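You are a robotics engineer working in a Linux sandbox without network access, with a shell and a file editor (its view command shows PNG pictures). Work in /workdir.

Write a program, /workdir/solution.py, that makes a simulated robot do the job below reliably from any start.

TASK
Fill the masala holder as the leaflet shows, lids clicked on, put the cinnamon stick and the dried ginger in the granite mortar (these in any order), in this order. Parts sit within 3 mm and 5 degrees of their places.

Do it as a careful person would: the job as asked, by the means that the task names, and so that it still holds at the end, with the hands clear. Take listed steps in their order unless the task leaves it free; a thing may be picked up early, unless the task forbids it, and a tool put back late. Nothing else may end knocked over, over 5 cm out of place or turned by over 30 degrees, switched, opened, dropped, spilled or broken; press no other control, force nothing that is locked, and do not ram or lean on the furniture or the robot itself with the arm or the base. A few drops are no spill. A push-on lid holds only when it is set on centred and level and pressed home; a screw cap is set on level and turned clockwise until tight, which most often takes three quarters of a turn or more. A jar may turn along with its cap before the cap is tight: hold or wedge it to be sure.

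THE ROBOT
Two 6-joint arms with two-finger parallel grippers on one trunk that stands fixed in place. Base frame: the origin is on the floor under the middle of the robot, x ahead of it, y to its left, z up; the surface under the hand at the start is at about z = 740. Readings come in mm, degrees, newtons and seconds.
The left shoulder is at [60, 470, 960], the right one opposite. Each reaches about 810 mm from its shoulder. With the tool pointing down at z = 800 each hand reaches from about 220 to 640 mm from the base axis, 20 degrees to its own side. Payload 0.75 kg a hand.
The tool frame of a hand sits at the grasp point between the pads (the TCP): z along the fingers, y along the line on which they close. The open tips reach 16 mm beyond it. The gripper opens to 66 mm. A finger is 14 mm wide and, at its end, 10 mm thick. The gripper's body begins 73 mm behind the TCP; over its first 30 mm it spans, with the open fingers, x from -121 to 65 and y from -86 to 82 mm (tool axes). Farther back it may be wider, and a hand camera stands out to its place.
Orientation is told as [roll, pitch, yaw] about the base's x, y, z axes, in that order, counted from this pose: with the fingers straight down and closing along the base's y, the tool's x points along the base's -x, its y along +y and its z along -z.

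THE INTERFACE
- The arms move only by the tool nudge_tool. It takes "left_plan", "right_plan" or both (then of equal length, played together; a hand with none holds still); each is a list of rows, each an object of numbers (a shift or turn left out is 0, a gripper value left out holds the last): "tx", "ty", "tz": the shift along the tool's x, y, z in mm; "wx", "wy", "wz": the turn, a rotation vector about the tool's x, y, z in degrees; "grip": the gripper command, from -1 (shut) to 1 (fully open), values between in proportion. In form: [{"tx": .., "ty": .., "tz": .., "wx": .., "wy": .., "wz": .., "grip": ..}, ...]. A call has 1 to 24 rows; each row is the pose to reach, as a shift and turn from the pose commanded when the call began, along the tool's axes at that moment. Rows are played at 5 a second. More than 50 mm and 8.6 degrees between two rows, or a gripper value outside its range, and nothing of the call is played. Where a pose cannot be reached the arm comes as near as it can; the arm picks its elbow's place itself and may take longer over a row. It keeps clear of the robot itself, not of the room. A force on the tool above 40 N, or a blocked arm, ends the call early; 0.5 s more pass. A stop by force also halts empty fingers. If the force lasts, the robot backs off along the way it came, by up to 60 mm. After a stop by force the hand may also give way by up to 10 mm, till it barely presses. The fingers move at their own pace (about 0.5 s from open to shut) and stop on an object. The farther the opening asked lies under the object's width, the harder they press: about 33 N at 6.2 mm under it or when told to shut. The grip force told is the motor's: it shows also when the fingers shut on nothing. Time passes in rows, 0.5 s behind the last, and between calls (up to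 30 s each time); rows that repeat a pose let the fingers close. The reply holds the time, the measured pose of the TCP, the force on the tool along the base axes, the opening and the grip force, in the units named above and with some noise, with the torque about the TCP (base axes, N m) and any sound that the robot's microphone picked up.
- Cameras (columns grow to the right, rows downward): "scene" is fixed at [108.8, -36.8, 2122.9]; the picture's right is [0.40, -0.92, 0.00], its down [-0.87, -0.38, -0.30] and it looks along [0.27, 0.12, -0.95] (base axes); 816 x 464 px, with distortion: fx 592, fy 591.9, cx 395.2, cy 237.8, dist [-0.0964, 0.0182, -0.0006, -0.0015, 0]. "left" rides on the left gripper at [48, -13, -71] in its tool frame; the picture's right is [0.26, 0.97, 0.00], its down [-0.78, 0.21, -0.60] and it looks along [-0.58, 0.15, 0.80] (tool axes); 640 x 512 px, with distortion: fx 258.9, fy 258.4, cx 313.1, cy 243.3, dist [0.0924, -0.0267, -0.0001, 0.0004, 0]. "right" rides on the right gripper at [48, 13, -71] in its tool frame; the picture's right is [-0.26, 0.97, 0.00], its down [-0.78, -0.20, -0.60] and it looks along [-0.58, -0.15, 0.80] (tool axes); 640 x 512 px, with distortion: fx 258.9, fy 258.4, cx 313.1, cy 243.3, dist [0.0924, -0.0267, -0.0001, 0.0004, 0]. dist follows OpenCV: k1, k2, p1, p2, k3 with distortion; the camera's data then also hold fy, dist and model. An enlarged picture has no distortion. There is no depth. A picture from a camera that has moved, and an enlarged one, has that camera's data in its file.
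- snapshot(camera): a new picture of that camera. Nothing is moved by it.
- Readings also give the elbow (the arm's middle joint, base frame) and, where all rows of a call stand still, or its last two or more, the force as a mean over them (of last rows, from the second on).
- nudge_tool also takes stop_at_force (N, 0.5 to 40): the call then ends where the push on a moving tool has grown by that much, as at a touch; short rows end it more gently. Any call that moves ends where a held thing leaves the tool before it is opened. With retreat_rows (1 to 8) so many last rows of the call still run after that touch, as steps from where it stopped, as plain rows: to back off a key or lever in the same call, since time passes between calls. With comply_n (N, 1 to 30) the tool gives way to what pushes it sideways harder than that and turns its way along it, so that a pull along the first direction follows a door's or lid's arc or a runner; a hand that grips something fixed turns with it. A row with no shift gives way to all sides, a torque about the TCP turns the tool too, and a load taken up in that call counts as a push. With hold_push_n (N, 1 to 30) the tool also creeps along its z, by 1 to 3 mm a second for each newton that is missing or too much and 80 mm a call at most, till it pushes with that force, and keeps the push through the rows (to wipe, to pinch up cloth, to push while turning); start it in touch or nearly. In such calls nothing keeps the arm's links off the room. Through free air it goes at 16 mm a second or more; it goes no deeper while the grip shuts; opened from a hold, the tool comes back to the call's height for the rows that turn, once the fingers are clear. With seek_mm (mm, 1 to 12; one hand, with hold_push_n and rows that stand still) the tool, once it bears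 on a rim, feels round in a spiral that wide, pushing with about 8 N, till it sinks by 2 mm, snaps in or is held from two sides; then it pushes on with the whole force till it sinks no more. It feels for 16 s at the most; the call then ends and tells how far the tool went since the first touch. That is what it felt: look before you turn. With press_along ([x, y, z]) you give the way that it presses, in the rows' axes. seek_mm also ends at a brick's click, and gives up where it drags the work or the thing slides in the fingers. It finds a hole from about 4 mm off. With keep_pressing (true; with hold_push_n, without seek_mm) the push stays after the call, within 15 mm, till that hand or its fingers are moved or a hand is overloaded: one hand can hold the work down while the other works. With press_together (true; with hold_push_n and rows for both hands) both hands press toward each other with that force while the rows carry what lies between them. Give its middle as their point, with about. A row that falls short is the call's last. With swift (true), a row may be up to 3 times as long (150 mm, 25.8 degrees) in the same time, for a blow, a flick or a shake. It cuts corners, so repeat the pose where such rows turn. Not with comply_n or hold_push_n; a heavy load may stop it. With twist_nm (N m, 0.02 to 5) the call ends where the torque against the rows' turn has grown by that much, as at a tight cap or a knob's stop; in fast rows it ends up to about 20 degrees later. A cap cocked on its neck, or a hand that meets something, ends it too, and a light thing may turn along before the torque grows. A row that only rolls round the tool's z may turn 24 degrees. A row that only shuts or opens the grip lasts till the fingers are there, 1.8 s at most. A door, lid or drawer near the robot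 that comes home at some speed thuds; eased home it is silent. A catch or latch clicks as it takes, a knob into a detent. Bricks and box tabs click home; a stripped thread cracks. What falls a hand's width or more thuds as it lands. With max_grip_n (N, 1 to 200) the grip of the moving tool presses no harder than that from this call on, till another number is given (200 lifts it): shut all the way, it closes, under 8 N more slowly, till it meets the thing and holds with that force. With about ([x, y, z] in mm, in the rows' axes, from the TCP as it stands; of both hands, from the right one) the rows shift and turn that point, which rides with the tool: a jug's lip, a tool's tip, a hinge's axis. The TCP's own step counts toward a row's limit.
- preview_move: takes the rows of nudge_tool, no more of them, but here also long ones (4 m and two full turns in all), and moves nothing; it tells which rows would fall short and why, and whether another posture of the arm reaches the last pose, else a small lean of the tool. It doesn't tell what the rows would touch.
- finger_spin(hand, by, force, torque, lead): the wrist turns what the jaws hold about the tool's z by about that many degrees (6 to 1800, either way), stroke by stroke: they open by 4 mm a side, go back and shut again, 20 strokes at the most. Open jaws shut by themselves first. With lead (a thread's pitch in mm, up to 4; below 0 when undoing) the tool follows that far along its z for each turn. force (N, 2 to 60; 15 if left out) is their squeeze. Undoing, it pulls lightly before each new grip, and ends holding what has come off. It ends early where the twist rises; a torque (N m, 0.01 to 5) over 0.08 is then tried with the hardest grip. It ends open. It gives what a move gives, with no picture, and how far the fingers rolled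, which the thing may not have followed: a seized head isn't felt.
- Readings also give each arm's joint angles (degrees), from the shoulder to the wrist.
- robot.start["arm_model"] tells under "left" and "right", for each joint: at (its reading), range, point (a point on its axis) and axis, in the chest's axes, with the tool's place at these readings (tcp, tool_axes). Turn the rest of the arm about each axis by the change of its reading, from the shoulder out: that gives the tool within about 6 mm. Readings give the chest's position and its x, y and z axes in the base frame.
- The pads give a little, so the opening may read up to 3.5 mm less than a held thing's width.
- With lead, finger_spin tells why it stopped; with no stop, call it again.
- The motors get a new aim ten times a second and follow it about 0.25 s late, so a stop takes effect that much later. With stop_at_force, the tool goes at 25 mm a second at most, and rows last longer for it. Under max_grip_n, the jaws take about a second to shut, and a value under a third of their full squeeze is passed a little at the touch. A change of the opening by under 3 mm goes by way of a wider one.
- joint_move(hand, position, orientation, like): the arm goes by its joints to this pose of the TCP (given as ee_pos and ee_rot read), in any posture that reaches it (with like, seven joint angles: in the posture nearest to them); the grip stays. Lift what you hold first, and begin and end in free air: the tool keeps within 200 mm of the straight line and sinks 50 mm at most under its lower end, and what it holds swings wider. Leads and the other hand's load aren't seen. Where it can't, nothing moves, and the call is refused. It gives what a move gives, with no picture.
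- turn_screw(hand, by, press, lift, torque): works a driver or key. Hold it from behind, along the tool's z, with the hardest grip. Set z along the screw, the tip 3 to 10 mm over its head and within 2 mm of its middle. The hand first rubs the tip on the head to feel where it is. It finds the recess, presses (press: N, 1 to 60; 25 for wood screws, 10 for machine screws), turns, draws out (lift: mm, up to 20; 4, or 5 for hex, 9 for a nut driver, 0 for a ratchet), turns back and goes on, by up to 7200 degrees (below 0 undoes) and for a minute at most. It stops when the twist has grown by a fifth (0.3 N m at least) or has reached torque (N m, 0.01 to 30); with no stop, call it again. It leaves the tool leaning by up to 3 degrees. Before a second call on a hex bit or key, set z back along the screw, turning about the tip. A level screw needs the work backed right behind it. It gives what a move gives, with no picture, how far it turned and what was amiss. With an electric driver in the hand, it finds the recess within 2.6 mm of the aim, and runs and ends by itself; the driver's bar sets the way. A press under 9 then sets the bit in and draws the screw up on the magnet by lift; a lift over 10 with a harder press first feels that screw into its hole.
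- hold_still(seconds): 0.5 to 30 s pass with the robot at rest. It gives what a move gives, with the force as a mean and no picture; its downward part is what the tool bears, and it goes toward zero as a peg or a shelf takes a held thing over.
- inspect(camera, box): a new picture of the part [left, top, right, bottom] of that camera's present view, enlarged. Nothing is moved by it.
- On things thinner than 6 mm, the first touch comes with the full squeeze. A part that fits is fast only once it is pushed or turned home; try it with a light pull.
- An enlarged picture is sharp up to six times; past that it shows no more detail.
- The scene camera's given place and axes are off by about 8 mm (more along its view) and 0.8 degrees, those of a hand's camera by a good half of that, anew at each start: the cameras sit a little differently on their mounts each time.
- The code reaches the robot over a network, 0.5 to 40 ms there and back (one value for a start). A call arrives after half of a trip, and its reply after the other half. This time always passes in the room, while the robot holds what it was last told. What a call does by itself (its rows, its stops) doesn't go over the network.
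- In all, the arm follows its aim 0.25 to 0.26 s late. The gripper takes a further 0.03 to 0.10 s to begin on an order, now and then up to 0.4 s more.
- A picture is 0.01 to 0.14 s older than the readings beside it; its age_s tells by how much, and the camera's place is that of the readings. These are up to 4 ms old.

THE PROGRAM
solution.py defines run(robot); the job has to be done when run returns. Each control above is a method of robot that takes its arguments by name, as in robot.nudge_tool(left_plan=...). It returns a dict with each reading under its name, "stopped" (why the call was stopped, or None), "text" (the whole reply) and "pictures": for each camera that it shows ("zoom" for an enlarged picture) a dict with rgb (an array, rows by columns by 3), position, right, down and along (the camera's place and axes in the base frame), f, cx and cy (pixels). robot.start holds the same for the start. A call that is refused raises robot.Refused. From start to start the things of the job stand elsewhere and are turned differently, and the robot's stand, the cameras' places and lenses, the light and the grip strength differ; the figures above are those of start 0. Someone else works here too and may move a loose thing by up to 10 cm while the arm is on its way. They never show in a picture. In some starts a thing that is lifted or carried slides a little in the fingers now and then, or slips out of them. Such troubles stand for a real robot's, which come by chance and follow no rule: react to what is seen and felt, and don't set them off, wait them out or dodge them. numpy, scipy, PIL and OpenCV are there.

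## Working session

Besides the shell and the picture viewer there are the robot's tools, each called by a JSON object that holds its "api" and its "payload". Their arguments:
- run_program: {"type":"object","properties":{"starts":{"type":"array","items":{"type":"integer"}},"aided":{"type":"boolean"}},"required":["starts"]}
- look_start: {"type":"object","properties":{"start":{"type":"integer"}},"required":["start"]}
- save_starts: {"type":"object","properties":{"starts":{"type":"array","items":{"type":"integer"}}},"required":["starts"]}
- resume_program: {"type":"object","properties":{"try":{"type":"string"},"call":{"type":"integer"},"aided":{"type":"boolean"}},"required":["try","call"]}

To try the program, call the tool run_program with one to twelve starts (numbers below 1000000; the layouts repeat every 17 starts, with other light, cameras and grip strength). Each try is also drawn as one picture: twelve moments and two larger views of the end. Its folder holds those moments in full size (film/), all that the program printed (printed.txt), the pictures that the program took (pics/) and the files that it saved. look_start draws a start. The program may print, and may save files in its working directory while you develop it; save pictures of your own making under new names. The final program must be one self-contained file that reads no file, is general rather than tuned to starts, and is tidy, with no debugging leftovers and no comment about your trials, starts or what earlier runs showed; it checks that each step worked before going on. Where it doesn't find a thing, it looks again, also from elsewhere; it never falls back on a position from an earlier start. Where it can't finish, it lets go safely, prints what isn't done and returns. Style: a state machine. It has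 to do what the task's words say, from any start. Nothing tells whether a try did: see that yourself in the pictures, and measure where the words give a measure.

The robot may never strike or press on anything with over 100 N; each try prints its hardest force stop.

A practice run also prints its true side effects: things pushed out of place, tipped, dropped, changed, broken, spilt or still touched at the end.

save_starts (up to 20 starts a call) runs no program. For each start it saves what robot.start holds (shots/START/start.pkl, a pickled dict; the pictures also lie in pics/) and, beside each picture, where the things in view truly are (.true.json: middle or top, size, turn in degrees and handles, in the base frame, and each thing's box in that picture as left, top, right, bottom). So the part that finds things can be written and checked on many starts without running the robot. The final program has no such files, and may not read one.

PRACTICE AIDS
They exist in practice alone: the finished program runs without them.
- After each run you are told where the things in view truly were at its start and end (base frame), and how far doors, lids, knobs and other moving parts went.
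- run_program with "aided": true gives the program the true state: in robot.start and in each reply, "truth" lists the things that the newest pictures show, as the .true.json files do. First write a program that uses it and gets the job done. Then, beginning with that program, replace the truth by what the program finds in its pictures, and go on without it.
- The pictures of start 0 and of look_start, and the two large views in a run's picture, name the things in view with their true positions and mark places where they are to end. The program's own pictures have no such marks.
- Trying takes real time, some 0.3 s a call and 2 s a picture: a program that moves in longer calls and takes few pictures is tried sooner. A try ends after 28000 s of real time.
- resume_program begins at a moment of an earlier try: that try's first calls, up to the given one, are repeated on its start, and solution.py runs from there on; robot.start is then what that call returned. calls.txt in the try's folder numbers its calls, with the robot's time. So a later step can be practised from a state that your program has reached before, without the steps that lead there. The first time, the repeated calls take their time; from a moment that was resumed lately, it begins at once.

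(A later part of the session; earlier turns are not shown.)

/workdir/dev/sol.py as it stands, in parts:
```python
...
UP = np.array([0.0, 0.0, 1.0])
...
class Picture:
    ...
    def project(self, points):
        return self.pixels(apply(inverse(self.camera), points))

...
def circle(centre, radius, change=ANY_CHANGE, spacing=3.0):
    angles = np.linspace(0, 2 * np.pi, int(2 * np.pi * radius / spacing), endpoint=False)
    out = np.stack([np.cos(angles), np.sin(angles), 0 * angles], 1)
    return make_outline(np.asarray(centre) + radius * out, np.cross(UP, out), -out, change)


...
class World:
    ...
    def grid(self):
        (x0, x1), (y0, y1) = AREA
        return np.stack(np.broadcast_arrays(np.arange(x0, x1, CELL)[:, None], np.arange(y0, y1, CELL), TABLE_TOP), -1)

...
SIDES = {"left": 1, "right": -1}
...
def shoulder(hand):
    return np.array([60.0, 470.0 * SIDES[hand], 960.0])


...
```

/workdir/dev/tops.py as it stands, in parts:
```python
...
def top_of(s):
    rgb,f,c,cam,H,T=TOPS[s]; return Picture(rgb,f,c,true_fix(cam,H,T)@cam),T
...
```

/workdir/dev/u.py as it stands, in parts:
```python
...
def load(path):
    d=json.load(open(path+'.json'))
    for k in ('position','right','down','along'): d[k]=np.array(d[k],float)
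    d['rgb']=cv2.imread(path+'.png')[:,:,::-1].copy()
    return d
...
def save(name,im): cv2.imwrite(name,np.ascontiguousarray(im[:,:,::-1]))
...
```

```bash
cd /workdir && cat src/50_plan.py dev/build.py dev/devtools.py dev/t_plan.py py
```

```text
# ---------------------------------------------------------------- planning grasps and ways

WIDE_OPEN = 66.0


def box_points(low, high, spacing=18):
    axes = [np.linspace(a, b, int(np.ceil((b - a) / spacing)) + 1) for a, b in zip(low, high)]
    points = np.array(list(itertools.product(*axes)))
    return points[((points == low) | (points == high)).any(1)]


HAND_BODY = np.vstack([box_points((-32, -86, -110), (36, 82, -66), 23), box_points((30, -26, -92), (65, 26, -62)),
                       box_points((-121, -30, -140), (-40, 30, -82), 30), box_points((-45, -45, -230), (45, 45, -110), 45)])


def finger_points(opening):
    return np.array([(x * (6.5 + 0.3 * back), side * (opening / 2 + y * max(9, 4 + 0.45 * back)), 16 - back)
                     for back in (0, 8, 16, 24, 34, 44, 56, 70) for x in (-1, 0, 1) for y in (0, 1) for side in (-1, 1)])


class Terrain:
    """What is in the hand's way, as upright columns: each has a place, half sizes, a ring, a radius and a top."""

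    def __init__(self, world, things):
        self.world = world
        columns = [(world.holder, (170, 105), 0, 0, HOLDER_TOP - 7), (flat(0, 0, 0), (172, 700), 0, 0, 850)]
        columns += [(post, (0, 0), 0, 5, BOARD_TOP + 12) for post in world.posts]
        for thing in things:
            length, width, height = thing.kind.size
            ring = 40 if thing.name == "mortar" else 0
            top = apply(thing.pose, thing.kind.footprint() + UP * height)[:, 2].max()
            columns.append((thing.pose @ pose(UP * height / 2), ((length - width) / 2, 0), ring,
                            width / 2 - ring + height / 2 * np.sin(lean_of(thing.pose)) * thing.kind.round, top))
        places, *rest = zip(*columns)
        self.centres = np.array([where[:2, 3] for where in places])
        self.cos, self.sin = np.array([rot_z(yaw_of(where))[:2, 0] for where in places]).T
        self.halves, self.rings, self.radii, self.tops = map(np.array, rest)

    def clearance(self, points):
        """How far the nearest of these points is from the nearest obstacle, beside it or above it."""
        cells = np.round((points[:, :2] - np.array(AREA)[:, 0]) / CELL).astype(int)
        cells = np.clip(cells, 0, np.array(self.world.clutter.shape) - 1)
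        least = min((points[:, 2] - self.world.clutter[cells[:, 0], cells[:, 1]]).min(),
                    self.world.board[1, 3] + 710 - points[:, 1].max(), 60)
        low = points[points[:, 2] < self.tops.max() + least]
        if len(low):
            x, y = (low[:, None, :2] - self.centres).transpose(2, 0, 1)
            along = np.maximum(np.abs(x * self.cos + y * self.sin) - self.halves[:, 0], 0)
            across = np.maximum(np.abs(y * self.cos - x * self.sin) - self.halves[:, 1], 0)
            beside = np.abs(np.hypot(along, across) - self.rings) - self.radii
            least = min(least, np.maximum(beside, low[:, 2:] - self.tops).min())
        return least

    def hand_clearance(self, tool, fingers):
        body = apply(tool, HAND_BODY)
        body[:, 2] -= 5
        return min(self.clearance(np.vstack([body, apply(tool, fingers)])), body[:, 2].min() - BOARD_TOP)


@dataclass
class Grip:
    """How a kind is held: the point between the pads, the height of the fingertips and the width there."""
    point: tuple
    tips: float
    width: float
    opening: float

    def poses(self, is_round):
        """The tool's poses in the thing's frame, with their tilts."""
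        tilts = np.arange(0 if is_round else -30, 56, 7.5) * DEG
        points = {tuple(self.point), (self.point[0], -self.point[1], self.point[2])}
        for tilt, point, azimuth in itertools.product(tilts, sorted(points), [0] if is_round else [0, np.pi]):
            rotation = aimed(azimuth, tilt)
            depth = 16 - (point[2] - self.tips - 6 * abs(np.sin(tilt))) / np.cos(tilt)
            yield pose(point - depth * rotation[:, 2], rotation), tilt


GRIPS = {
    "tin": Grip((0, 0, 35), 18, 44, 64),
    "lid": Grip((0, 0, 8), 0.5, 52, 66),
    "mortar": Grip((0, 39.7, 45), 35, 10, 26),
    "pestle": Grip((-3, 0, 14.5), 8.5, 28, 42),
    "scoop": Grip((-22, 0, 14), 8.5, 26, 42),
    "cinnamon": Grip((0, 0, 7.5), 1, 14.5, 32),
    "ginger": Grip((0, 0, 8), 1, 17, 34),
}
SPINS = np.arange(0, 360, 10) * DEG
HOVER = 70.0


def strain(arm, tool):
    """How awkward a tool pose, and the hover above it, are for the arm; infinite where it can't take them."""
    joints = arm.model.rough_joints(tool)
    room = joint_room(joints)
    if room > 0:
        room = min(room, joint_room(arm.model.rough_joints(shifted(tool, HOVER * UP))))
    return (9 / (room / DEG + 3)) ** 2 + (joints[3] / 1.2) ** 2 + (joints[5] / 2) ** 2 if room > 0 else np.inf


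def easiest(arm, kind_name, where, spins, terrain, opening):
    """For each way to hold a thing at this pose: the least effort, and the thing's pose turned to suit it."""
    fingers, results = finger_points(opening), []
    turned = [where @ pose(rotation=rot_z(spin)) for spin in spins]
    bearing = unit(where[:3, 3] - shoulder(arm.hand))
    for grasp, _ in GRIPS[kind_name].poses(KINDS[kind_name].round):
        best = (np.inf, where)
        facing = [each for each in turned if (each @ grasp)[:2, 0] @ bearing[:2] < 0.8]
        for cost, each in sorted(((strain(arm, each @ grasp), each) for each in facing), key=lambda each: each[0]):
            if cost >= best[0]:
                break
            clearance = terrain.hand_clearance(each @ grasp, fingers)
            cost += (8 / (clearance + 1)) ** 2 if clearance > 2 else np.inf
            best = (cost, each) if cost < best[0] else best
        results.append(best)
    return results


@dataclass
class Seat:
    """Where a thing is to end, in the holder's frame, and how far below the rim that lies."""
    title: str
    name: str
    pose: np.ndarray
    depth: float

    @property
    def kind_name(self):
        return "tin" if self.name in SPICES else self.name


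STAGES = [
    [Seat(f"{spice} tin", spice, flat(*WELLS[spice], -12), 12) for spice in SPICES],
    [Seat(f"lid on the {spice} tin", "lid", flat(*WELLS[spice], 28), 12) for spice in SPICES],
    [Seat("mortar", "mortar", flat(*MORTAR_RECESS, -12), 12)],
    [Seat("pestle", "pestle", flat(*PESTLE_SLOT, -10), 10)],
    [Seat("scoop", "scoop", flat(*SCOOP_SLOT, -10), 10)],
    [Seat(f"{name} in the mortar", name, flat(*MORTAR_RECESS, 24), 0) for name in ("cinnamon", "ginger")],
]


@dataclass
class Move:
    """One pick and one setting down; with no seat, the thing is only set down nearer to its seat."""
    effort: float
    arm: Arm
    thing: Thing
    grasp: np.ndarray
    start: np.ndarray
    end: np.ndarray
    seat: Seat


class Planner:
    def __init__(self, arms, world, placed):
        self.arms, self.world, self.placed = arms, world, placed

    def terrain(self, without=None):
        return Terrain(self.world, [thing for thing in self.world.things + self.placed if thing is not without])

    def ways(self, kind_name, where, spin_freely, terrain, opening):
        return [(arm, *way) for arm in self.arms
                for way in easiest(arm, kind_name, where, SPINS if spin_freely else [0], terrain, opening)]

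    def picks(self, thing, where=None):
        return self.ways(thing.kind_name, thing.pose if where is None else where, thing.kind.round, self.terrain(thing),
                         GRIPS[thing.kind_name].opening)

    def settings(self, seat):
        spin_freely = KINDS[seat.kind_name].round or seat.depth == 0
        return self.ways(seat.kind_name, self.world.holder @ seat.pose, spin_freely, self.terrain(),
                         GRIPS[seat.kind_name].width + 6)

    def best(self, thing, picks, settings, seat):
        grasps = itertools.cycle(GRIPS[thing.kind_name].poses(thing.kind.round))
        moves = [Move(first + second + (tilt / (25 * DEG)) ** 2, arm, thing, grasp, start, end, seat)
                 for (arm, first, start), (_, second, end), (grasp, tilt) in zip(picks, settings, grasps)]
        return min(moves, key=lambda move: move.effort)

    def free_spots(self, thing):
        """Poses on the board, between the two arms, at which the thing would stand well clear of all else."""
        terrain, spots = self.terrain(thing), []
        half_length, half_width = np.array(BOARD_SIZE) / 2 - thing.kind.size[0] / 2 - 8
        for x, y in itertools.product(np.linspace(-half_length, half_length, 38), np.linspace(-half_width, half_width, 15)):
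            where = self.world.board @ flat(x, y, 0)
            gap = terrain.clearance(where[None, :3, 3]) - thing.kind.size[0] / 2
            spots += [(abs(where[1, 3]) / 20 + where[0, 3] / 20 - min(gap, 25), where)] * bool(gap > 10)
        chosen = []
        for _, where in sorted(spots, key=lambda each: each[0]):
            if len(chosen) < 14 and all(apart(where, other) > 45 for other in chosen):
                chosen.append(where)
        yaws = [0] if thing.kind.round else np.arange(0, 360, 30) * DEG
        return [where @ flat(0, 0, 0, yaw) for where in chosen for yaw in yaws]

    def next_move(self, seats):
        """The easiest move toward one of these seats, or None."""
        things = [thing for thing in self.world.things if thing.name in [seat.name for seat in seats]]
        picks, settings = [self.picks(thing) for thing in things], [self.settings(seat) for seat in seats]
        pairs = [(thing, pick, setting, seat) for thing, pick in zip(things, picks)
                 for seat, setting in zip(seats, settings) if thing.name == seat.name]
        direct = min((self.best(*pair) for pair in pairs), key=lambda move: move.effort, default=None)
        if direct is None or direct.effort < 7:
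            return direct
        choices = [(direct.effort, direct)]
        for thing, pick, setting, seat in pairs:
            if min(way[1] for way in pick) + min(way[1] for way in setting) < np.inf:
                for spot in self.free_spots(thing):
                    there = self.picks(thing, spot)
                    first = self.best(thing, pick, there, None)
                    choices.append((first.effort + self.best(thing, there, setting, seat).effort + 3, first))
                break
        total, move = min(choices, key=lambda each: each[0])
        return move if total < np.inf else None


def route(arm, goal, terrain, held=None, margin=14):
    """Legs of tool poses that lead up, across and down to a goal, no higher than need be.

    held is the thing in the hand, with its pose in the tool's frame; it is kept as level as it is at both ends.
    """
    start = arm.tool
    first, last = arm.model.joints(start), arm.model.joints(goal)
    parts = np.linspace(0, 1, 3 + int(np.abs(last - first)[:3].max() / (1.5 * DEG) + np.abs(last - first).max() / (8 * DEG)))
    across = [arm.model.tool(first + part * (last - first)) for part in parts]
    points = finger_points(WIDE_OPEN if held is None else arm.opening)
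    for part, where in zip(parts, across):
        where[2, 3] = start[2, 3] + part * (goal[2, 3] - start[2, 3])
        if held is not None:
            upward = unit(start[2, :3] + part * (goal[2, :3] - start[2, :3]))
            where[:3, :3] = turn(np.cross(where[:3, :3] @ upward, UP)) @ where[:3, :3]
    if held is not None:
        points = np.vstack([points, apply(held.pose, np.vstack([held.kind.footprint() * part for part in (0, 0.5, 1)]))])

    def clear(where):
        low = apply(where, points)
        return min(terrain.hand_clearance(where, points), (low[:, 2] - terrain.world.surface(low)).min()) > margin

    height = 0.0
    for where in across:
        while not clear(shifted(where, UP * max(height - where[2, 3], 0))) and height < 1100:
            height = max(height, where[2, 3]) + 4
    across = [shifted(where, UP * max(height - where[2, 3], 0)) for where in across]
    legs = [[between(start, across[0], part) for part in np.linspace(0, 1, 6)], across,
            [between(across[-1], goal, part) for part in np.linspace(0, 1, 6)]]
    return [leg for leg in legs if np.abs(as_step(inverse(leg[0]) @ leg[-1]) / spread(1, 0.5)).max() > 1]
"""build.py [extra.py] -> dev/sol.py (with dev lines); with an argument also writes solution.py; 'final' strips the dev lines"""
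import glob,sys,os
src=''.join(open(f).read() for f in sorted(glob.glob('/workdir/src/*.py')))
dev=open('/workdir/dev/devtools.py').read()
open('/workdir/dev/sol.py','w').write(src+dev)
if __name__=='__main__':
    if sys.argv[1]=='final':
        out=''.join(l for l in src.splitlines(True) if not l.rstrip().endswith('#DEV'))
    elif sys.argv[1]=='dev': out=src+dev
    else: out=src+dev+open(sys.argv[1]).read()
    compile(out,'solution.py','exec'); open('/workdir/solution.py','w').write(out); print(len(out.splitlines()),'lines')


import pickle as _pickle, time as _time
np.set_printoptions(precision=2, suppress=True, linewidth=200)
_FILES = {}
def _file(name, mode):
    if name not in _FILES: _FILES[name] = open(name, mode, buffering=0 if 'b' in mode else 1)
    return _FILES[name]
def note(*a): print(*a, file=_file('out.txt', 'w'))
def keep(**k): _pickle.dump(k, _file('log.pkl', 'wb'))
def trace(arm, part, opening):
    keep(what='move', hand=arm.hand, rows=len(part), command=backward(arm.hand, part[-1]), joints=arm.joints, load=arm.load, opening=opening,
         reply={k: v for k, v in arm.reply.items() if k not in ('pictures', 'truth')})
def read_log(path):
    out = []
    with open(path + '/log.pkl', 'rb') as f:
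        while True:
            try: out.append(_pickle.load(f))
            except EOFError: return out
_COUNT = [0]
def snap_count(n=1):
    _COUNT[0] += n; return _COUNT[0]
from tops import *
import time,sys,os,copy
class FakeArm:
    def __init__(s,h): s.hand=h; s.model=Calibration(h,np.eye(4)); s.side=SIDES[h]
if os.path.exists('/tmp/worlds.pkl'): W=pickle.load(open('/tmp/worlds.pkl','rb'))
else:
    W={}
    for s in range(17):
        top,T=top_of(s); w=World(); w.update(top,[]); w.top=None; W[s]=w
    pickle.dump(W,open('/tmp/worlds.pkl','wb'))
    ims=[]
    for s in range(17):
        top,T=top_of(s); w=W[s]; im=top.rgb.copy()
        for u in top.project(apply(w.board,BOARD_OUTLINE.points)): cv2.circle(im,tuple(u.astype(int)),5,(255,0,0),-1)
        g=w.grid()[::4,::4]; 
        for u in top.project(g[w.clutter[::4,::4]>0]): cv2.circle(im,tuple(u.astype(int)),3,(0,0,255),-1)
        ims.append(cv2.resize(im,None,fx=.22,fy=.22,interpolation=cv2.INTER_AREA))
    save('/tmp/m.png',grid(ims,4))
arms=[FakeArm(h) for h in SIDES]
for s in map(int,sys.argv[1:]):
    w=copy.deepcopy(W[s]); placed=[]; out=[]; t0=time.time()
    for stage in STAGES:
        seats=list(stage)
        for _ in range(12):
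            if not seats: break
            m=Planner(arms,w,placed).next_move(seats)
            if m is None:
                P=Planner(arms,w,placed)
                out.append('NONE:'+','.join(x.title+' %.1f'%min(y[1] for y in P.settings(x)) for x in seats)+str([(t.pose[:3,3].round(),min(y[1] for y in P.picks(t))) for t in w.things if t.name in [x.name for x in seats]])); break
            tilt=np.arcsin(-m.grasp[2,0])/DEG
            out.append('%s%s %s%.0f/%.1f'%('' if m.seat else '>',m.thing.name[:3],m.arm.hand[0].upper(),tilt,m.effort))
            m.thing.pose=m.end
            if m.seat:
                seats=[x for x in seats if x is not m.seat]; w.things.remove(m.thing)
                if m.seat.depth: placed.append(m.thing)
    print(s,'%.0fs'%(time.time()-t0),' | '.join(out),flush=True)
#!/bin/bash
rm -f /tmp/m.png /tmp/m2.png
PYTHONPATH=$PYTHONPATH:/workdir/dev exec python "$@"
```

View /workdir/start0/pics/000_scene.png

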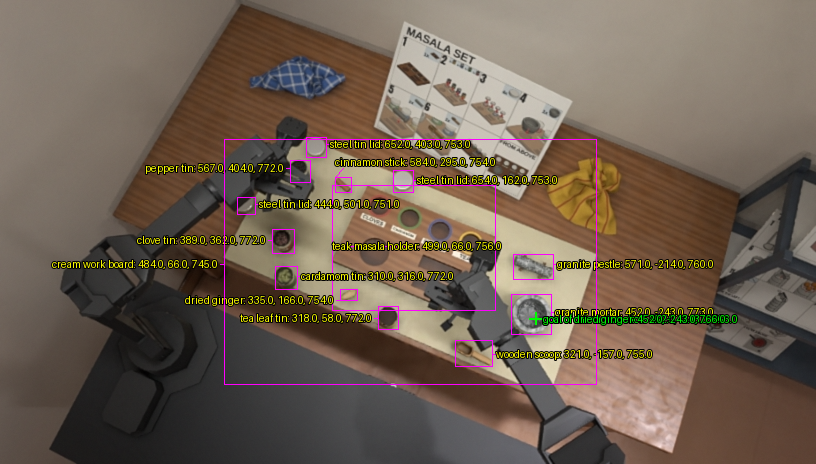

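```bash
cd /workdir && ls runs/013_start4 runs/013_start4/film | head -50; ls /tmp/worlds.pkl; cat dev/tops.py dev/u.py dev/data.py; awk '$1+0>=400 && $1+0<2000 {f=1} f' runs/013_start4/out.txt | cut -c1-190 | head -120
```

```text
runs/013_start4:
calls.txt
film
film.png
log.pkl
out.txt
pics
printed.txt
solution.py

runs/013_start4/film:
00_0s.png
01_30s.png
02_67s.png
03_95s.png
04_121s.png
05_154s.png
06_204s.png
07_253s.png
08_316s.png
09_391s.png
10_509s.png
11_595s.png
/tmp/worlds.pkl
import build
from data import *
from sol import *
np.set_printoptions(precision=2,suppress=True,linewidth=170)
def true_fix(cam,H,T):
    """world correction that puts the fitted holder on the true one"""
    t=T[0]; return flat(t['centre'][0],t['centre'][1],766,t['yaw']*DEG)@inverse(H)
TOPS=pickle.load(open('/tmp/tops.pkl','rb'))
def top_of(s):
    rgb,f,c,cam,H,T=TOPS[s]; return Picture(rgb,f,c,true_fix(cam,H,T)@cam),T
def rectify(pic,F,w,h,k,rgb=None):
    xs=np.arange(-w,w,1/k); ys=-np.arange(-h,h,1/k); X=np.stack(np.broadcast_arrays(xs[None,:],ys[:,None],0.),-1)
    uv=pic.project(apply(F,X)).astype(np.float32); return cv2.remap(pic.rgb,uv[...,0],uv[...,1],cv2.INTER_CUBIC)
def ticks(im,w,h,k,d=10):
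    for x in range(-(w//d)*d,w+1,d):
        for y in range(-(h//d)*d,h+1,d): cv2.circle(im,(int((x+w)*k),int((y+h)*k)),2 if x==0 or y==0 else 1,(0,0,255),-1)
    return im
from exp_base import pose as rpose
KIND={'tin':'tin','lid':'lid','mortar':'mortar','pestle':'pestle','scoop':'scoop','cinnamon':'cinnamon','ginger':'ginger'}
def kind_of(name):
    for k in ('lid','mortar','pestle','scoop','cinnamon','ginger','tin'):
        if k in name: return k
def true_pose(t):
    k=kind_of(t['name']); c=np.array(t['centre'],float)
    if k in('tin','lid','mortar','scoop'): c[2]-=t['size'][2]/2
    return flat(*c,t['yaw']*DEG)
def overlay(pic,outline,w=110,k=2,col=(0,255,0),c=None):
    uv=pic.project(outline.points); c=np.round(uv.mean(0) if c is None else c).astype(int)
    P=np.pad(pic.rgb,((400,400),(400,400),(0,0))); c=np.clip(c,-250,np.array(pic.rgb.shape[1::-1])+250)
    im=cv2.resize(P[c[1]+400-w:c[1]+400+w,c[0]+400-w:c[0]+400+w],None,fx=k,fy=k,interpolation=cv2.INTER_CUBIC)
    for u in uv: cv2.circle(im,tuple(np.round((u-c+w+.5)*k-.5).astype(int)),1 if k>1 else 0,col,-1)
    return im
import json, numpy as np, cv2, pickle, glob
def load(path):
    d=json.load(open(path+'.json'))
    for k in ('position','right','down','along'): d[k]=np.array(d[k],float)
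    d['rgb']=cv2.imread(path+'.png')[:,:,::-1].copy()
    return d
def proj(p,X):
    X=np.asarray(X,float); d=X-p['position']
    z=d@p['along']; x=d@p['right']/z; y=d@p['down']/z
    if p.get('dist') is not None:
        k1,k2,p1,p2,k3=p['dist']; r2=x*x+y*y; f=1+k1*r2+k2*r2*r2+k3*r2**3
        x,y=x*f+2*p1*x*y+p2*(r2+2*x*x), y*f+p1*(r2+2*y*y)+2*p2*x*y
    return np.stack([p['f']*x+p['cx'],p.get('fy',p['f'])*y+p['cy']],-1)
def ortho(p,x0,x1,y0,y1,z,s):
    xs=x1-np.arange(int((x1-x0)*s))/s; ys=y1-np.arange(int((y1-y0)*s))/s
    X=np.stack(np.broadcast_arrays(xs[:,None],ys[None,:],z),-1)
    uv=proj(p,X).astype(np.float32)
    return cv2.remap(p['rgb'],uv[...,0],uv[...,1],cv2.INTER_CUBIC)
def save(name,im): cv2.imwrite(name,np.ascontiguousarray(im[:,:,::-1]))
def grid(ims,n):
    ims=list(ims)
    H=max(i.shape[0] for i in ims); W=max(i.shape[1] for i in ims)
    ims=[np.pad(i,((0,H-i.shape[0]),(0,W-i.shape[1]),(0,0))) for i in ims]
    while len(ims)%n: ims.append(np.zeros_like(ims[0]))
    return np.vstack([np.hstack(ims[j:j+n]) for j in range(0,len(ims),n)])
import sys; sys.path.insert(0,'/workdir/dev')
from u import *
def run_data(s):
    d=glob.glob(f'/workdir/runs/01[01]_start{s}')[0]; L=pickle.load(open(d+'/log.pkl','rb'))
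    F=[f for f in sorted(glob.glob(d+'/pics/*.png')) if '/000_' not in f]; E=[e for e in L if 'pic' in e]; assert len(E)==len(F)
    for e,f in zip(E,F): e['pic']['rgb']=cv2.imread(f)[:,:,::-1].copy(); e['file']=f
    truth=[e for e in L if 'truth' in e][0]['truth']
    return E,truth
 403.9 carry
 410.4 aim
    in hand [ 2.37 -0.55 -0.6   0.41 -0.75  0.  ] support 0.72 52 width 50.4
    holder [-0.85 -1.8  -0.31 -0.04  0.03  0.59] support 0.96 25
SETBACK Setback('the holder is not where it was')
 410.4 recover
 414.2 survey
    [('mortar', [384.0, -175.0, 746.0], 0), ('pestle', [542.0, -216.0, 746.0], 0), ('scoop', [321.0, -273.0, 746.0], 0), ('cinnamon', [463.0, -138.0, 746.0], 0), ('ginger', [281.0, -34.0, 74
 419.4 choose
    NO MOVE ['lid on the tea tin']
 419.4 choose
    mortar right to mortar tilt 38 effort 5.1
 419.4 approach
    found [3.2  2.38 0.42] lean 0.3 (0.0) yaw 0.0 support 0.78 128
 425.6 grasp
    at [-0.21 -0.22 -1.45] dz 1.3
    width 13.0 33.4
 429.3 carry
 439.7 aim
    in hand [ 2.82  0.66 -0.99  0.88 -4.75 -0.01] support 0.39 27 width 13.0
    holder [ 1.03 -3.13 -0.6   0.05 -0.03  0.61] support 0.71 19
SETBACK Setback('the holder is not where it was')
 439.7 recover
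 443.6 survey
    [('mortar', [406.0, 151.0, 766.0], 0), ('pestle', [542.0, -216.0, 746.0], 0), ('scoop', [321.0, -273.0, 746.0], 0), ('cinnamon', [463.0, -138.0, 746.0], 0), ('ginger', [281.0, -34.0, 746
 448.2 choose
    NO MOVE ['mortar']
 448.2 choose
    pestle right to pestle tilt 15 effort 3.9
 448.2 approach
    found [ 2.72  7.47 -0.42] lean 0.0 (0.0) yaw 0.6 support 0.68 94
 454.6 grasp
    at [-0.03 -0.24 -0.77] dz 0.8
    width 25.7 33.1
 462.1 carry
 467.5 aim
    in hand [ 1.54 -0.14  3.47 -0.01 -1.24 -0.11] support 0.71 71 width 25.7
    holder [ 0.06 -0.96  0.22 -0.29 -0.13  0.24] support 0.95 200
 467.5 insert
    above [ 0.9 -1.  15.6] 0.4 [0.3, 0.7, -0.6]
    trimmed [ 0.3  0.1 14.5] 0.6 [0.3, -0.3, 0.0]
    entered [-0.7 -1.6  4.4] 1.0 [-6.2, -7.1, 4.2]
    down [1.6 1.1 4.7] 0.4 [-2.1, -2.2, 8.2]
 472.4 release
 476.1 check
    check [1.42 1.2  0.1 ] lean 0.6 yaw 0.4 support 0.86 101 holder 0.92 243 [-0.4  -0.45  0.38 -0.25 -0.16 -0.05]
 476.1 choose
    scoop right to scoop tilt 7 effort 2.4
 476.1 approach
    found [3.9  1.32 1.1 ] lean 0.2 (0.0) yaw -1.3 support 0.87 85
 480.1 grasp
    at [-1.42  0.29 -0.53] dz 0.7
    width 24.9 33.1
 484.9 carry
 492.5 aim
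    in hand [-0.24 -0.09  1.37 -0.18 -0.1   0.51] support 0.93 69 width 24.9
    holder [ 0.77  0.61 -0.29 -0.1   0.    0.01] support 0.82 74
 492.5 insert
    above [ 1.4 -0.7 15.2] 0.2 [0.4, 0.8, 1.6]
    trimmed [-1.   0.2 12.8] 0.9 [-0.2, 0.3, 1.0]
    entered [-0.2 -0.7  4.1] 0.7 [0.5, 0.7, 0.7]
    down [ 1.1 -0.2  3.1] 0.1 [-3.5, -4.7, 8.5]
 500.2 release
 504.0 check
    check [ 1.53 -0.48 -0.14] lean 0.7 yaw 0.2 support 0.98 94 holder 0.74 130 [-0.4  -0.12 -0.32 -0.21  0.01 -0.03]
 504.0 choose
    ginger left to ginger in the mortar tilt 0 effort 4.4
 504.0 approach
    found [0.87 0.14 0.12] lean 0.0 (0.0) yaw 0.2 support 0.78 42
 514.5 grasp
    at [-0.26 -0.47 -0.37] dz 0.4
    width 16.0 33.1
 518.8 carry
 530.8 aim
    in hand [-0.97  0.4  -0.8  -0.01  2.24  0.11] support 0.57 24 width 15.9
    holder [ 0.14  0.18  0.22  0.04  0.09 -0.2 ] support 0.91 129
 530.8 set_down
 532.5 release
 536.2 check
    check [1.23 0.36 1.8 ] lean 0.5 yaw -160.1 support 0.00 0 holder 0.95 174 [ 0.14 -0.32  0.18 -0.01  0.12  0.01]
 536.2 choose
    cinnamon right to None tilt -7 effort 2.0
 536.2 approach
    found [ 2.84  1.09 -0.49] lean 0.0 (0.0) yaw -0.8 support 0.98 63
 547.8 grasp
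    at [-0.51  0.41 -1.02] dz 0.9
    width 13.1 33.1
 551.9 carry
 561.6 aim
    in hand [-0.55 -0.12  0.86 -0.   -0.3  -0.22] support 0.63 17 width 13.1
 561.6 set_down
 563.2 release
 566.9 check
 566.9 choose
    cinnamon left to cinnamon in the mortar tilt 0 effort 2.4
 566.9 approach
    found [-0.29  0.04 -0.17] lean 0.2 (0.2) yaw -0.1 support 1.00 64
 576.0 grasp
    at [ 0.4  -0.27 -2.51] dz 2.5
    width 13.3 33.6
 580.2 carry
 585.2 aim
    in hand [-1.16  0.33  1.29 -0.01  2.75 -0.16] support 0.78 34 width 13.3
    holder [-0.11  0.67  0.21  0.04  0.1  -0.01] support 0.92 101
 585.2 set_down
 586.8 release
 590.5 check
    check [ 1.05  0.   -0.24] lean 0.5 yaw -160.2 support 0.00 0 holder 0.96 174 [-0.02 -0.55  0.19 -0.01  0.11  0.  ]
 590.5 choose
```

```bash
cd /workdir && (./py dev/t_plan.py 0 1 2 3 4 5 6 7 8 > /tmp/a.txt & ./py dev/t_plan.py 9 10 11 12 13 14 15 16 > /tmp/b.txt; wait); cat /tmp/a.txt /tmp/b.txt | sed 's/array//g' | cut -c1-520
```

```text
0 5s clo L0/1.0 | tea R23/2.0 | car L15/2.4 | pep L30/4.6 | lid L7/1.4 | lid L15/1.9 | lid L23/4.1 | NONE:lid on the tea tin 1.2[(([652., 164., 746.]), inf)] | mor R45/7.1 | pes R15/4.4 | sco R7/2.9 | gin L0/1.3 | cin L0/2.1
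1 9s clo L15/1.8 | car L30/5.9 | >tea L7/0.7 | tea R7/1.0 | >pep L0/0.3 | pep R23/2.0 | lid L15/2.0 | lid L30/4.6 | >lid L30/4.1 | lid R7/1.6 | NONE:lid on the pepper tin 1.2[(([683., 122., 744.]), inf)] | mor R15/1.7 | pes R0/3.3 | sco R-7/2.7 | cin L0/1.8 | >gin R0/0.6 | gin L0/1.9
2 7s clo L0/0.7 | car L0/1.2 | pep L15/2.4 | tea L30/5.8 | lid L0/1.2 | lid L0/1.7 | lid L15/2.4 | lid L30/3.7 | mor R38/4.9 | pes R7/3.4 | sco R-7/3.6 | >gin R0/1.3 | gin L0/1.4 | NONE:cinnamon in the mortar 1.1[(([598., 137., 746.]), inf)]
3 4s clo L7/1.2 | car L23/2.9 | tea R38/6.6 | >pep L0/0.4 | pep R30/4.0 | lid L7/1.6 | lid L23/2.6 | lid L38/5.3 | NONE:lid on the tea tin 1.2[(([680.,  97., 744.]), inf)] | mor R30/4.0 | pes R7/3.6 | sco R0/2.6 | cin L0/1.4 | gin L0/1.8
4 8s clo L0/0.7 | car L7/1.3 | pep L23/3.2 | >tea L0/0.3 | tea R15/1.5 | lid L0/1.2 | lid L7/1.8 | lid L23/2.5 | lid L38/7.7 | mor R38/4.8 | pes R7/3.7 | sco R0/2.4 | gin L0/2.4 | >cin R-7/1.9 | cin L0/1.3
5 8s clo L7/0.9 | car L15/2.3 | pep L23/4.0 | >tea L0/0.4 | tea R23/2.1 | lid L7/1.4 | lid L15/2.2 | lid L30/3.5 | >lid L0/0.5 | lid R23/2.6 | mor R45/7.2 | pes R15/4.4 | sco R7/3.0 | gin L7/2.2 | >cin R0/1.0 | cin L0/1.4
6 10s clo L15/2.7 | car L38/6.4 | >tea L45/8.3 | tea R23/2.8 | >pep L0/0.2 | pep R45/9.6 | lid L23/2.3 | lid L30/3.7 | lid L45/13.3 | >lid L45/10.0 | lid R30/3.5 | mor R45/6.0 | pes R23/5.2 | sco R7/3.1 | cin L0/2.2 | >gin R7/0.9 | gin L0/1.8
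7 7s car R30/3.5 | tea R38/6.7 | clo L45/6.8 | >pep L0/0.4 | pep R15/1.2 | lid L23/2.4 | lid L38/6.0 | >lid L0/0.5 | lid R7/1.5 | >lid L45/12.9 | lid R15/2.0 | mor R7/0.7 | pes R0/3.1 | sco R-7/2.6 | cin R7/2.6 | gin R7/3.0
8 11s clo L23/2.7 | >pep L0/0.4 | pep R23/1.8 | car L45/9.2 | NONE:tea tin 0.5[(([690.,  74., 744.]), inf)] | lid L23/2.4 | lid L38/4.8 | >lid L0/0.5 | lid R15/1.1 | >lid L0/0.5 | lid R23/2.4 | mor R15/1.4 | pes R0/3.3 | sco R0/2.9 | cin L0/2.4 | >gin R0/0.7 | gin L7/2.4
9 5s car L7/1.0 | clo L0/1.1 | pep L15/2.6 | tea L30/5.4 | lid L0/1.2 | lid L7/1.4 | lid L23/2.4 | lid L38/7.8 | mor R38/5.2 | pes R7/3.4 | sco R7/2.5 | cin L0/1.4 | gin L0/1.7
10 8s clo L7/1.1 | car L30/3.6 | pep L30/5.5 | NONE:tea tin inf[(([718., 349., 740.]), np.float64(0.5718471733238122))] | lid L0/1.4 | lid L15/2.2 | lid L30/4.8 | NONE:lid on the tea tin inf[(([336., 241., 746.]), np.float64(0.24196823211302992))] | mor R0/0.5 | NONE:pestle inf[(([ 568., -270.,  746.]), np.float64(1.307524744848477))] | sco R-30/8.5 | gin R0/2.2 | >cin L0/0.8 | cin R0/1.9
11 8s clo L7/1.5 | car L23/3.6 | >tea L30/3.6 | tea R7/1.4 | >pep L0/0.4 | pep R23/2.6 | lid L7/1.8 | lid L23/2.6 | lid L38/6.4 | NONE:lid on the tea tin 1.1[(([650.,  60., 746.]), inf)] | mor R30/3.6 | pes R7/3.4 | sco R30/11.2 | cin L0/1.9 | NONE:ginger in the mortar 1.2[(([635., -79., 746.]), inf)]
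12 5s pep R30/2.8 | car L23/3.2 | clo L30/3.4 | >tea L0/0.4 | tea R15/1.3 | lid L7/1.8 | lid L23/2.5 | lid L38/5.8 | >lid L15/1.5 | lid R7/1.9 | mor R30/3.3 | pes R7/3.4 | sco R0/2.0 | gin L0/2.0 | cin L7/3.0
13 7s clo L7/1.2 | car L15/1.6 | pep L30/5.7 | NONE:tea tin 0.7[(([694., 120., 740.]), inf)] | lid L7/1.5 | lid L15/2.0 | lid L30/3.4 | lid L38/8.9 | >mor R0/0.2 | mor L45/7.5 | pes R23/4.7 | sco R-15/4.4 | gin L0/1.7 | cin L0/1.8
14 10s car R30/2.7 | >pep L0/0.5 | pep R23/1.7 | >clo L15/1.1 | clo R38/5.7 | >tea L0/0.3 | tea R23/1.7 | lid R7/1.5 | >lid L7/0.5 | lid R23/2.4 | >lid L0/0.2 | lid R23/2.5 | >lid L7/1.0 | lid R30/3.6 | mor R0/0.4 | pes R0/3.3 | sco R-7/2.8 | cin R0/1.6 | gin R0/1.7
15 8s clo L7/1.1 | car L23/6.1 | >tea L0/0.5 | tea R0/0.8 | >pep L0/0.5 | pep R7/1.2 | lid L7/1.5 | lid L23/2.5 | lid L38/5.3 | >lid L0/0.8 | lid R0/1.5 | mor R7/1.0 | pes R0/3.0 | sco R0/2.4 | gin R-15/5.4 | NONE:cinnamon in the mortar 1.1[(([599., -41., 746.]), inf)]
16 10s clo L0/0.8 | car L7/1.2 | pep L15/3.6 | >tea L0/0.6 | tea R15/1.4 | lid L0/1.3 | lid L0/1.6 | lid L15/2.4 | lid L38/5.0 | mor R38/4.8 | pes R7/3.4 | >sco R-22/3.7 | sco R7/2.2 | gin L0/1.5 | >cin L-22/9.2 | cin L0/1.6
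```

```bash
cd /workdir && cat > /tmp/ov.py <<'E'
from tops import *
ims=[]
for s in [0,1,2,3,8,10,11,13,15]:
    top,T=top_of(s); im=cv2.resize(top.rgb,None,fx=.36,fy=.36,interpolation=cv2.INTER_AREA)
    for h in SIDES:
        for r in (650,700,750):
            c=circle(shoulder(h)*[1,1,0]+UP*750,r,spacing=12).points
            for u in top.project(c)*.36: cv2.circle(im,tuple(u.astype(int)),1,(255,0,0) if h=='left' else (0,0,255),-1)
    cv2.putText(im,str(s),(5,25),0,0.9,(255,255,255),2)
    ims.append(im)
save('/tmp/m.png',grid(ims,3))
E
./py /tmp/ov.py
```

```text
(no output)
```

View /tmp/m.png

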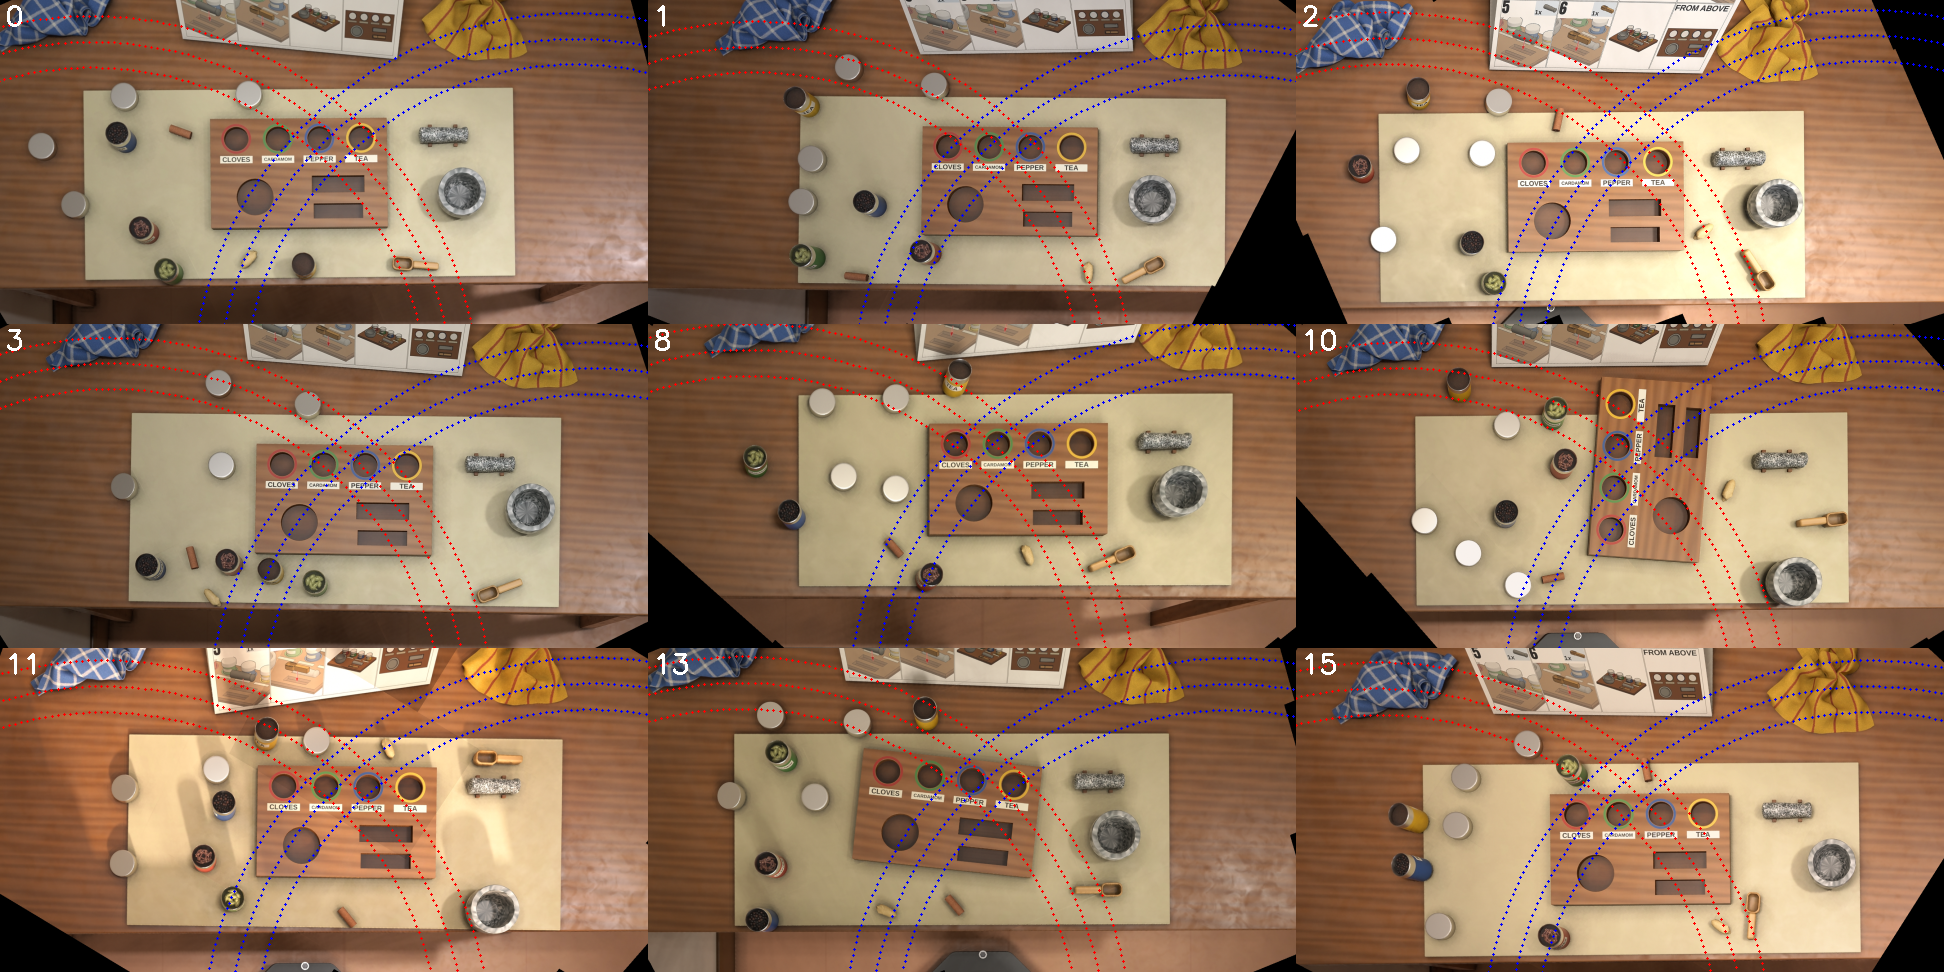

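```bash
cd /workdir && grep -A32 "^    lid " runs/013_start9/out.txt | grep -v "^ *[0-9.]* [a-z_]*$" | cut -c1-150 | sed -n 1,75p; python - <<'E'
import pickle
s=pickle.load(open('/workdir/shots/0/start.pkl','rb'))
for k,v in s['arm_model']['left'].items():
    if k=='joints':
        for j in v: print(j)
    else: print(k,v)
E
ls runs/00[23]*/pics | head -40
```

```text
    lid left to lid on the clove tin tilt 0 effort 1.2
    found [ 2.54 -5.17  1.32] lean 0.1 (0.0) yaw -0.0 support 0.63 49
    at [-0.25  0.15 -0.78] dz 0.8
    width 50.2 32.6
    in hand [ 1.01 -0.78  1.21  0.26 -2.02  0.01] support 0.79 58 width 50.2
    holder [2.01 0.7  2.48 0.06 0.12 0.08] support 0.99 128
    tin [-0.73 -0.34 -0.26] support 0.69 51
    above [ 0.9 -1.2 17.4] 0.5 [-3.4, 2.3, -0.6]
    trimmed [-0.3 -0.  16.9] 0.3 [-3.1, 2.4, 1.1]
    entered [ 0.5 -0.5  8.1] 0.2 [-0.1, 1.2, 2.8]
    down [2.  0.1 0.5] 0.3 [0.6, -0.6, 8.0]
    press [ 1.5  0.5 -0.7] 0.2 [-0.1, 0.6, 6.9] [-0.1  0.2  0.4 -0.3  0.1  0. ] [] []
    press [ 1.2  0.7 -0.8] 0.1 [-0.1, 1.6, 13.3] [-0.1  0.8  0.5 -0.6  0.3  0. ] [] []
    press [ 1.2  0.8 -1. ] 0.1 [3.2, -0.6, 19.7] [-0.2  1.4  0.5 -0.8  0.5 -0.1] [] []
    press [ 0.8  0.7 -1.6] 0.3 [5.0, 0.0, 22.4] [-0.3  1.9  0.6 -0.9  0.5  0.1] [] []
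    press [ 0.5  0.8 -1.7] 0.5 [5.2, 0.3, 23.0] [-0.3  2.5  0.8 -0.7  0.4  0.2] [] []
    press [ 0.4  0.8 -1.8] 0.6 [3.9, -0.4, 24.8] [-0.4  3.1  0.8 -0.5  0.5  0.1] [] []
    press [-0.   0.9 -2.7] 0.7 [3.1, 1.8, 27.3] [-0.4  3.6  0.9 -0.5  0.5  0.3] [] []
    press [ -1.8   2.2 -10.3] 1.5 [2.1, 2.5, 27.6] [-0.5  3.3  1.2 -0.5 -0.4  0.1] [] []
    check [-0.49 -1.88  1.82] lean 1.8 yaw 60.8 support 0.87 68 holder 0.99 142 [ 0.08 -0.17  2.98  0.06  0.14  0.04]
    lid left to lid on the cardamom tin tilt 7 effort 1.4
    found [ 1.68 -3.2   2.59] lean 0.1 (0.0) yaw -0.0 support 0.94 73
    at [-0.48  0.23 -0.42] dz 0.5
    width 50.2 32.8
    in hand [ 1.2  -0.74 -0.4   0.08 -1.82 -0.  ] support 0.65 48 width 50.2
    holder [-0.93 -0.66  2.03  0.06  0.06 -0.03] support 0.99 164
    tin [ 0.97 -0.5   0.94] support 0.91 88
    above [ 0.4 -0.8 16.6] 0.2 [-4.2, 3.8, 0.3]
    trimmed [-0.  -0.2 16.5] 0.2 [-2.9, 2.6, -0.1]
    entered [ 1.5 -0.9  8.2] 0.2 [1.4, -0.7, 1.1]
    down [ 1.4 -0.4 -0.1] 0.4 [2.1, -0.7, 7.4]
    press [ 1.4 -0.2 -1. ] 0.3 [-0.2, 0.6, 8.6] [-0.   0.1  0.2 -0.3  0.3  0. ] [] []
    press [ 1.2 -0.1 -1.2] 0.3 [2.9, -1.6, 13.5] [-0.1  0.8  0.2 -0.3  0.7 -0.1] [] []
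    press [ 0.4  0.3 -1.6] 0.1 [1.4, 0.2, 14.2] [-0.1  1.3  0.5 -0.4  0.5 -0. ] [] []
    press [ 0.4  0.4 -1.7] 0.2 [2.4, 0.0, 18.8] [-0.2  1.9  0.5 -0.2  0.6 -0.1] [] []
    press [-0.4  0.8 -5.9] 0.5 [1.2, 0.8, 18.3] [-0.2  2.   0.8 -0.1  0.5 -0.2] [] []
    press [ -1.8   1.9 -11.6] 1.1 [0.9, 1.3, 19.0] [-0.2  2.   0.9 -0.2 -0.2 -0.1] [] []
    press [ -1.4   1.7 -14.1] 1.0 [-1.8, 3.0, 25.1] [-0.2  2.4  1.  -0.4 -0.4 -0. ] [] []
    press [ -0.7   1.3 -14.7] 0.8 [-3.7, 3.6, 27.5] [-0.2  2.9  1.1 -0.3 -0.7 -0. ] [] []
    check [0.43 0.14 1.61] lean 1.6 yaw 50.5 support 0.94 73 holder 1.00 175 [ 0.22 -0.08  2.29  0.06  0.06 -0.05]
    lid left to lid on the pepper tin tilt 15 effort 2.4
    found [ 0.29 -3.58  3.4 ] lean 9.4 (6.8) yaw -0.2 support 0.92 72
    at [1.37 0.55 1.54] dz -1.7
    width 50.6 33.3
    in hand [ 3.04 -1.   -1.12 -0.69 -1.29 -0.02] support 0.75 55 width 50.6
    holder [-0.56 -0.08  1.44 -0.01 -0.08 -0.06] support 0.99 140
    tin [0.02 0.36 0.05] support 0.75 85
    above [ 0.1  0.6 14.7] 0.1 [-0.1, 0.4, 0.8]
    trimmed [-0.4  0.2 12.8] 0.2 [-2.4, 2.6, 0.8]
    entered [ 1.6 -1.   7.7] 0.5 [-0.3, 0.1, 2.5]
    down [ 1.3 -0.9 -0.2] 0.4 [-3.4, 2.8, 5.0]
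    press [ 1.3 -0.3 -2. ] 0.2 [3.2, -2.5, 7.5] [ 0.1 -0.1  0.5 -0.4  0.2  0. ] [] []
    press [ 1.3 -0.4 -2.4] 0.4 [6.4, -6.1, 14.1] [ 0.   0.7  0.1 -0.5  0.9 -0. ] [] []
    press [ 1.2 -0.2 -2.2] 0.4 [1.0, 0.3, 12.5] [-0.1  1.1  0.6 -0.4  0.9  0. ] [] []
    press [ 1.2  0.2 -2.2] 0.5 [6.1, -4.2, 14.3] [-0.1  1.9  0.2 -0.6  1.5 -0.1] [] []
    press [-0.2  0.9 -5.5] 0.8 [8.8, -6.8, 18.0] [-0.2  2.1  0.6 -0.4  1.2 -0.4] [] []
    press [-0.7  1.8 -7.6] 1.0 [3.6, -1.3, 20.0] [-0.2  2.5  0.7 -0.6  0.7 -0. ] [] []
    press [ -2.3   2.3 -14.4] 1.6 [-4.5, 4.6, 23.9] [-0.3  2.3  1.3 -0.3 -0.5 -0.2] [] []
    press [ -0.9   0.9 -14.7] 1.4 [-9.4, 11.1, 25.5] [-0.3  2.7  1.6 -0.2 -0.8 -0.1] [] []
    check [  1.91  -1.4  -15.29] lean 1.6 yaw 50.4 support 0.16 7 holder 1.00 152 [-0.3  -0.61  1.75  0.01 -0.09  0.01]
    lid left to lid on the tea tin tilt 38 effort 7.2
    found [-0.13 -1.46  2.18] lean 7.6 (5.6) yaw -0.2 support 0.92 72
    at [-1.47  0.3  -0.74] dz 1.4
    width 50.0 33.0
    in hand [ 3.59 -0.69 -4.48  0.23  1.33 -0.  ] support 0.68 48 width 49.9
    holder [-1.73 -0.3   0.73  0.04 -0.11  0.17] support 1.00 48
    tin [ 0.24 -0.3  -0.36] support 0.71 80
    above [ 0.5  0.8 15. ] 0.4 [3.2, -4.6, -2.3]
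    trimmed [-0.   0.3 16. ] 0.7 [4.4, -4.6, -1.7]
    entered [ 1.8 -0.1 10.5] 0.8 [0.7, -0.5, 3.3]
    search [0. 0. 0.] [0.2 0.6 8.6] 1.1 [-3.9, 4.4, 3.0]
    down [ 0.8 -0.4  1.9] 0.2 [-1.5, 2.5, 3.5]
    press [ 1.3 -0.9 -0.3] 0.4 [1.2, -1.5, 8.8] [-0.2 -0.2  0.6  0.   0.4  0.1] [] []
    press [ 1.4 -0.6 -0.6] 0.4 [2.3, -2.5, 10.1] [-0.1  0.4  0.7 -0.3  1.   0.6] [] ['heard']
    press [ 1.3 -0.8 -0.8] 0.4 [6.5, -5.2, 11.2] [-0.1  0.9  1.  -0.1  1.2  0.1] [] []
at [21.59, 4.54, 0.0, 87.23, 0.0, 88.96, 21.47]
range [[-175.0, 175.0], [-104.0, 70.0], [0.0, 0.0], [2.0, 178.0], [-175.0, 175.0], [-105.0, 126.0], [-175.0, 175.0]]
point [[60.0, 470.0, -48.0], [60.0, 470.0, 0.0], [60.0, 470.0, 0.0], [137.3, 439.4, 294.3], [323.2, 365.9, 288.2], [416.1, 329.1, 285.1], [414.8, 329.6, 180.3]]
axis [[0.0, 0.0, -1.0], [0.368, 0.9298, 0.0], [0.0, 0.0, 0.0], [0.368, 0.9298, 0.0], [-0.9294, 0.3678, 0.031], [0.368, 0.9298, -0.0001], [0.012, -0.0047, 0.9999]]
slides [False, False, False, False, False, False, False]
tcp [413.8, 330.0, 85.3]
tool_axes [[-0.9999, 0.0013, 0.0112], [0.0013, 1.0, 0.0046], [-0.0112, 0.0047, -0.9999]]
runs/002_start0/pics:
000_left.json
000_left.png
000_right.json
000_right.png
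000_scene.json
000_scene.png
001_zoom.json
001_zoom.png
002_zoom.json
002_zoom.png
003_zoom.json
003_zoom.png
004_zoom.json
004_zoom.png
005_zoom.json
005_zoom.png
006_zoom.json
006_zoom.png
007_zoom.json
007_zoom.png
008_zoom.json
008_zoom.png

runs/003_start0/pics:
000_left.json
000_left.png
000_right.json
000_right.png
000_scene.json
000_scene.png
004_scene.json
004_scene.png
005_zoom.json
005_zoom.png
006_zoom.json
006_zoom.png
007_zoom.json
007_zoom.png
008_zoom.json
```

```bash
cd /workdir && cat > /tmp/ov.py <<'E'
from u import *
F=sorted(glob.glob('/workdir/runs/002_start0/pics/*zoom.png')+glob.glob('/workdir/runs/003_start0/pics/*zoom.png'))
ims=[]
for f in F:
    im=cv2.imread(f)[:,:,::-1]; im=cv2.resize(im,(300,int(300*im.shape[0]/im.shape[1])),interpolation=cv2.INTER_AREA).copy(); cv2.putText(im,f[14:17]+f[-12:-9],(3,18),0,.6,(255,0,0),2); ims.append(im)
save('/tmp/m.png',grid(ims,5))
E
./py /tmp/ov.py; cat start0/pics/000_scene.json | head -c 600; ls shots/0/pics; python -c "
import json
for t in json.load(open('/workdir/shots/0/pics/000_scene.true.json')): print(t)
" | cut -c1-260
```

```text
{"position": [108.8, -36.8, 2122.9], "right": [0.4021, -0.9156, 0.0], "down": [-0.8735, -0.3836, -0.2997], "along": [0.2744, 0.1205, -0.954], "f": 592.0, "cx": 395.2, "cy": 237.8, "fy": 591.9, "dist": [-0.0964, 0.0182, -0.0006, -0.0015, 0], "model": "radial", "age_s": 0.116}000_left.json
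000_left.png
000_left.true.json
000_right.json
000_right.png
000_right.true.json
000_scene.json
000_scene.png
000_scene.true.json
time_s
things
```

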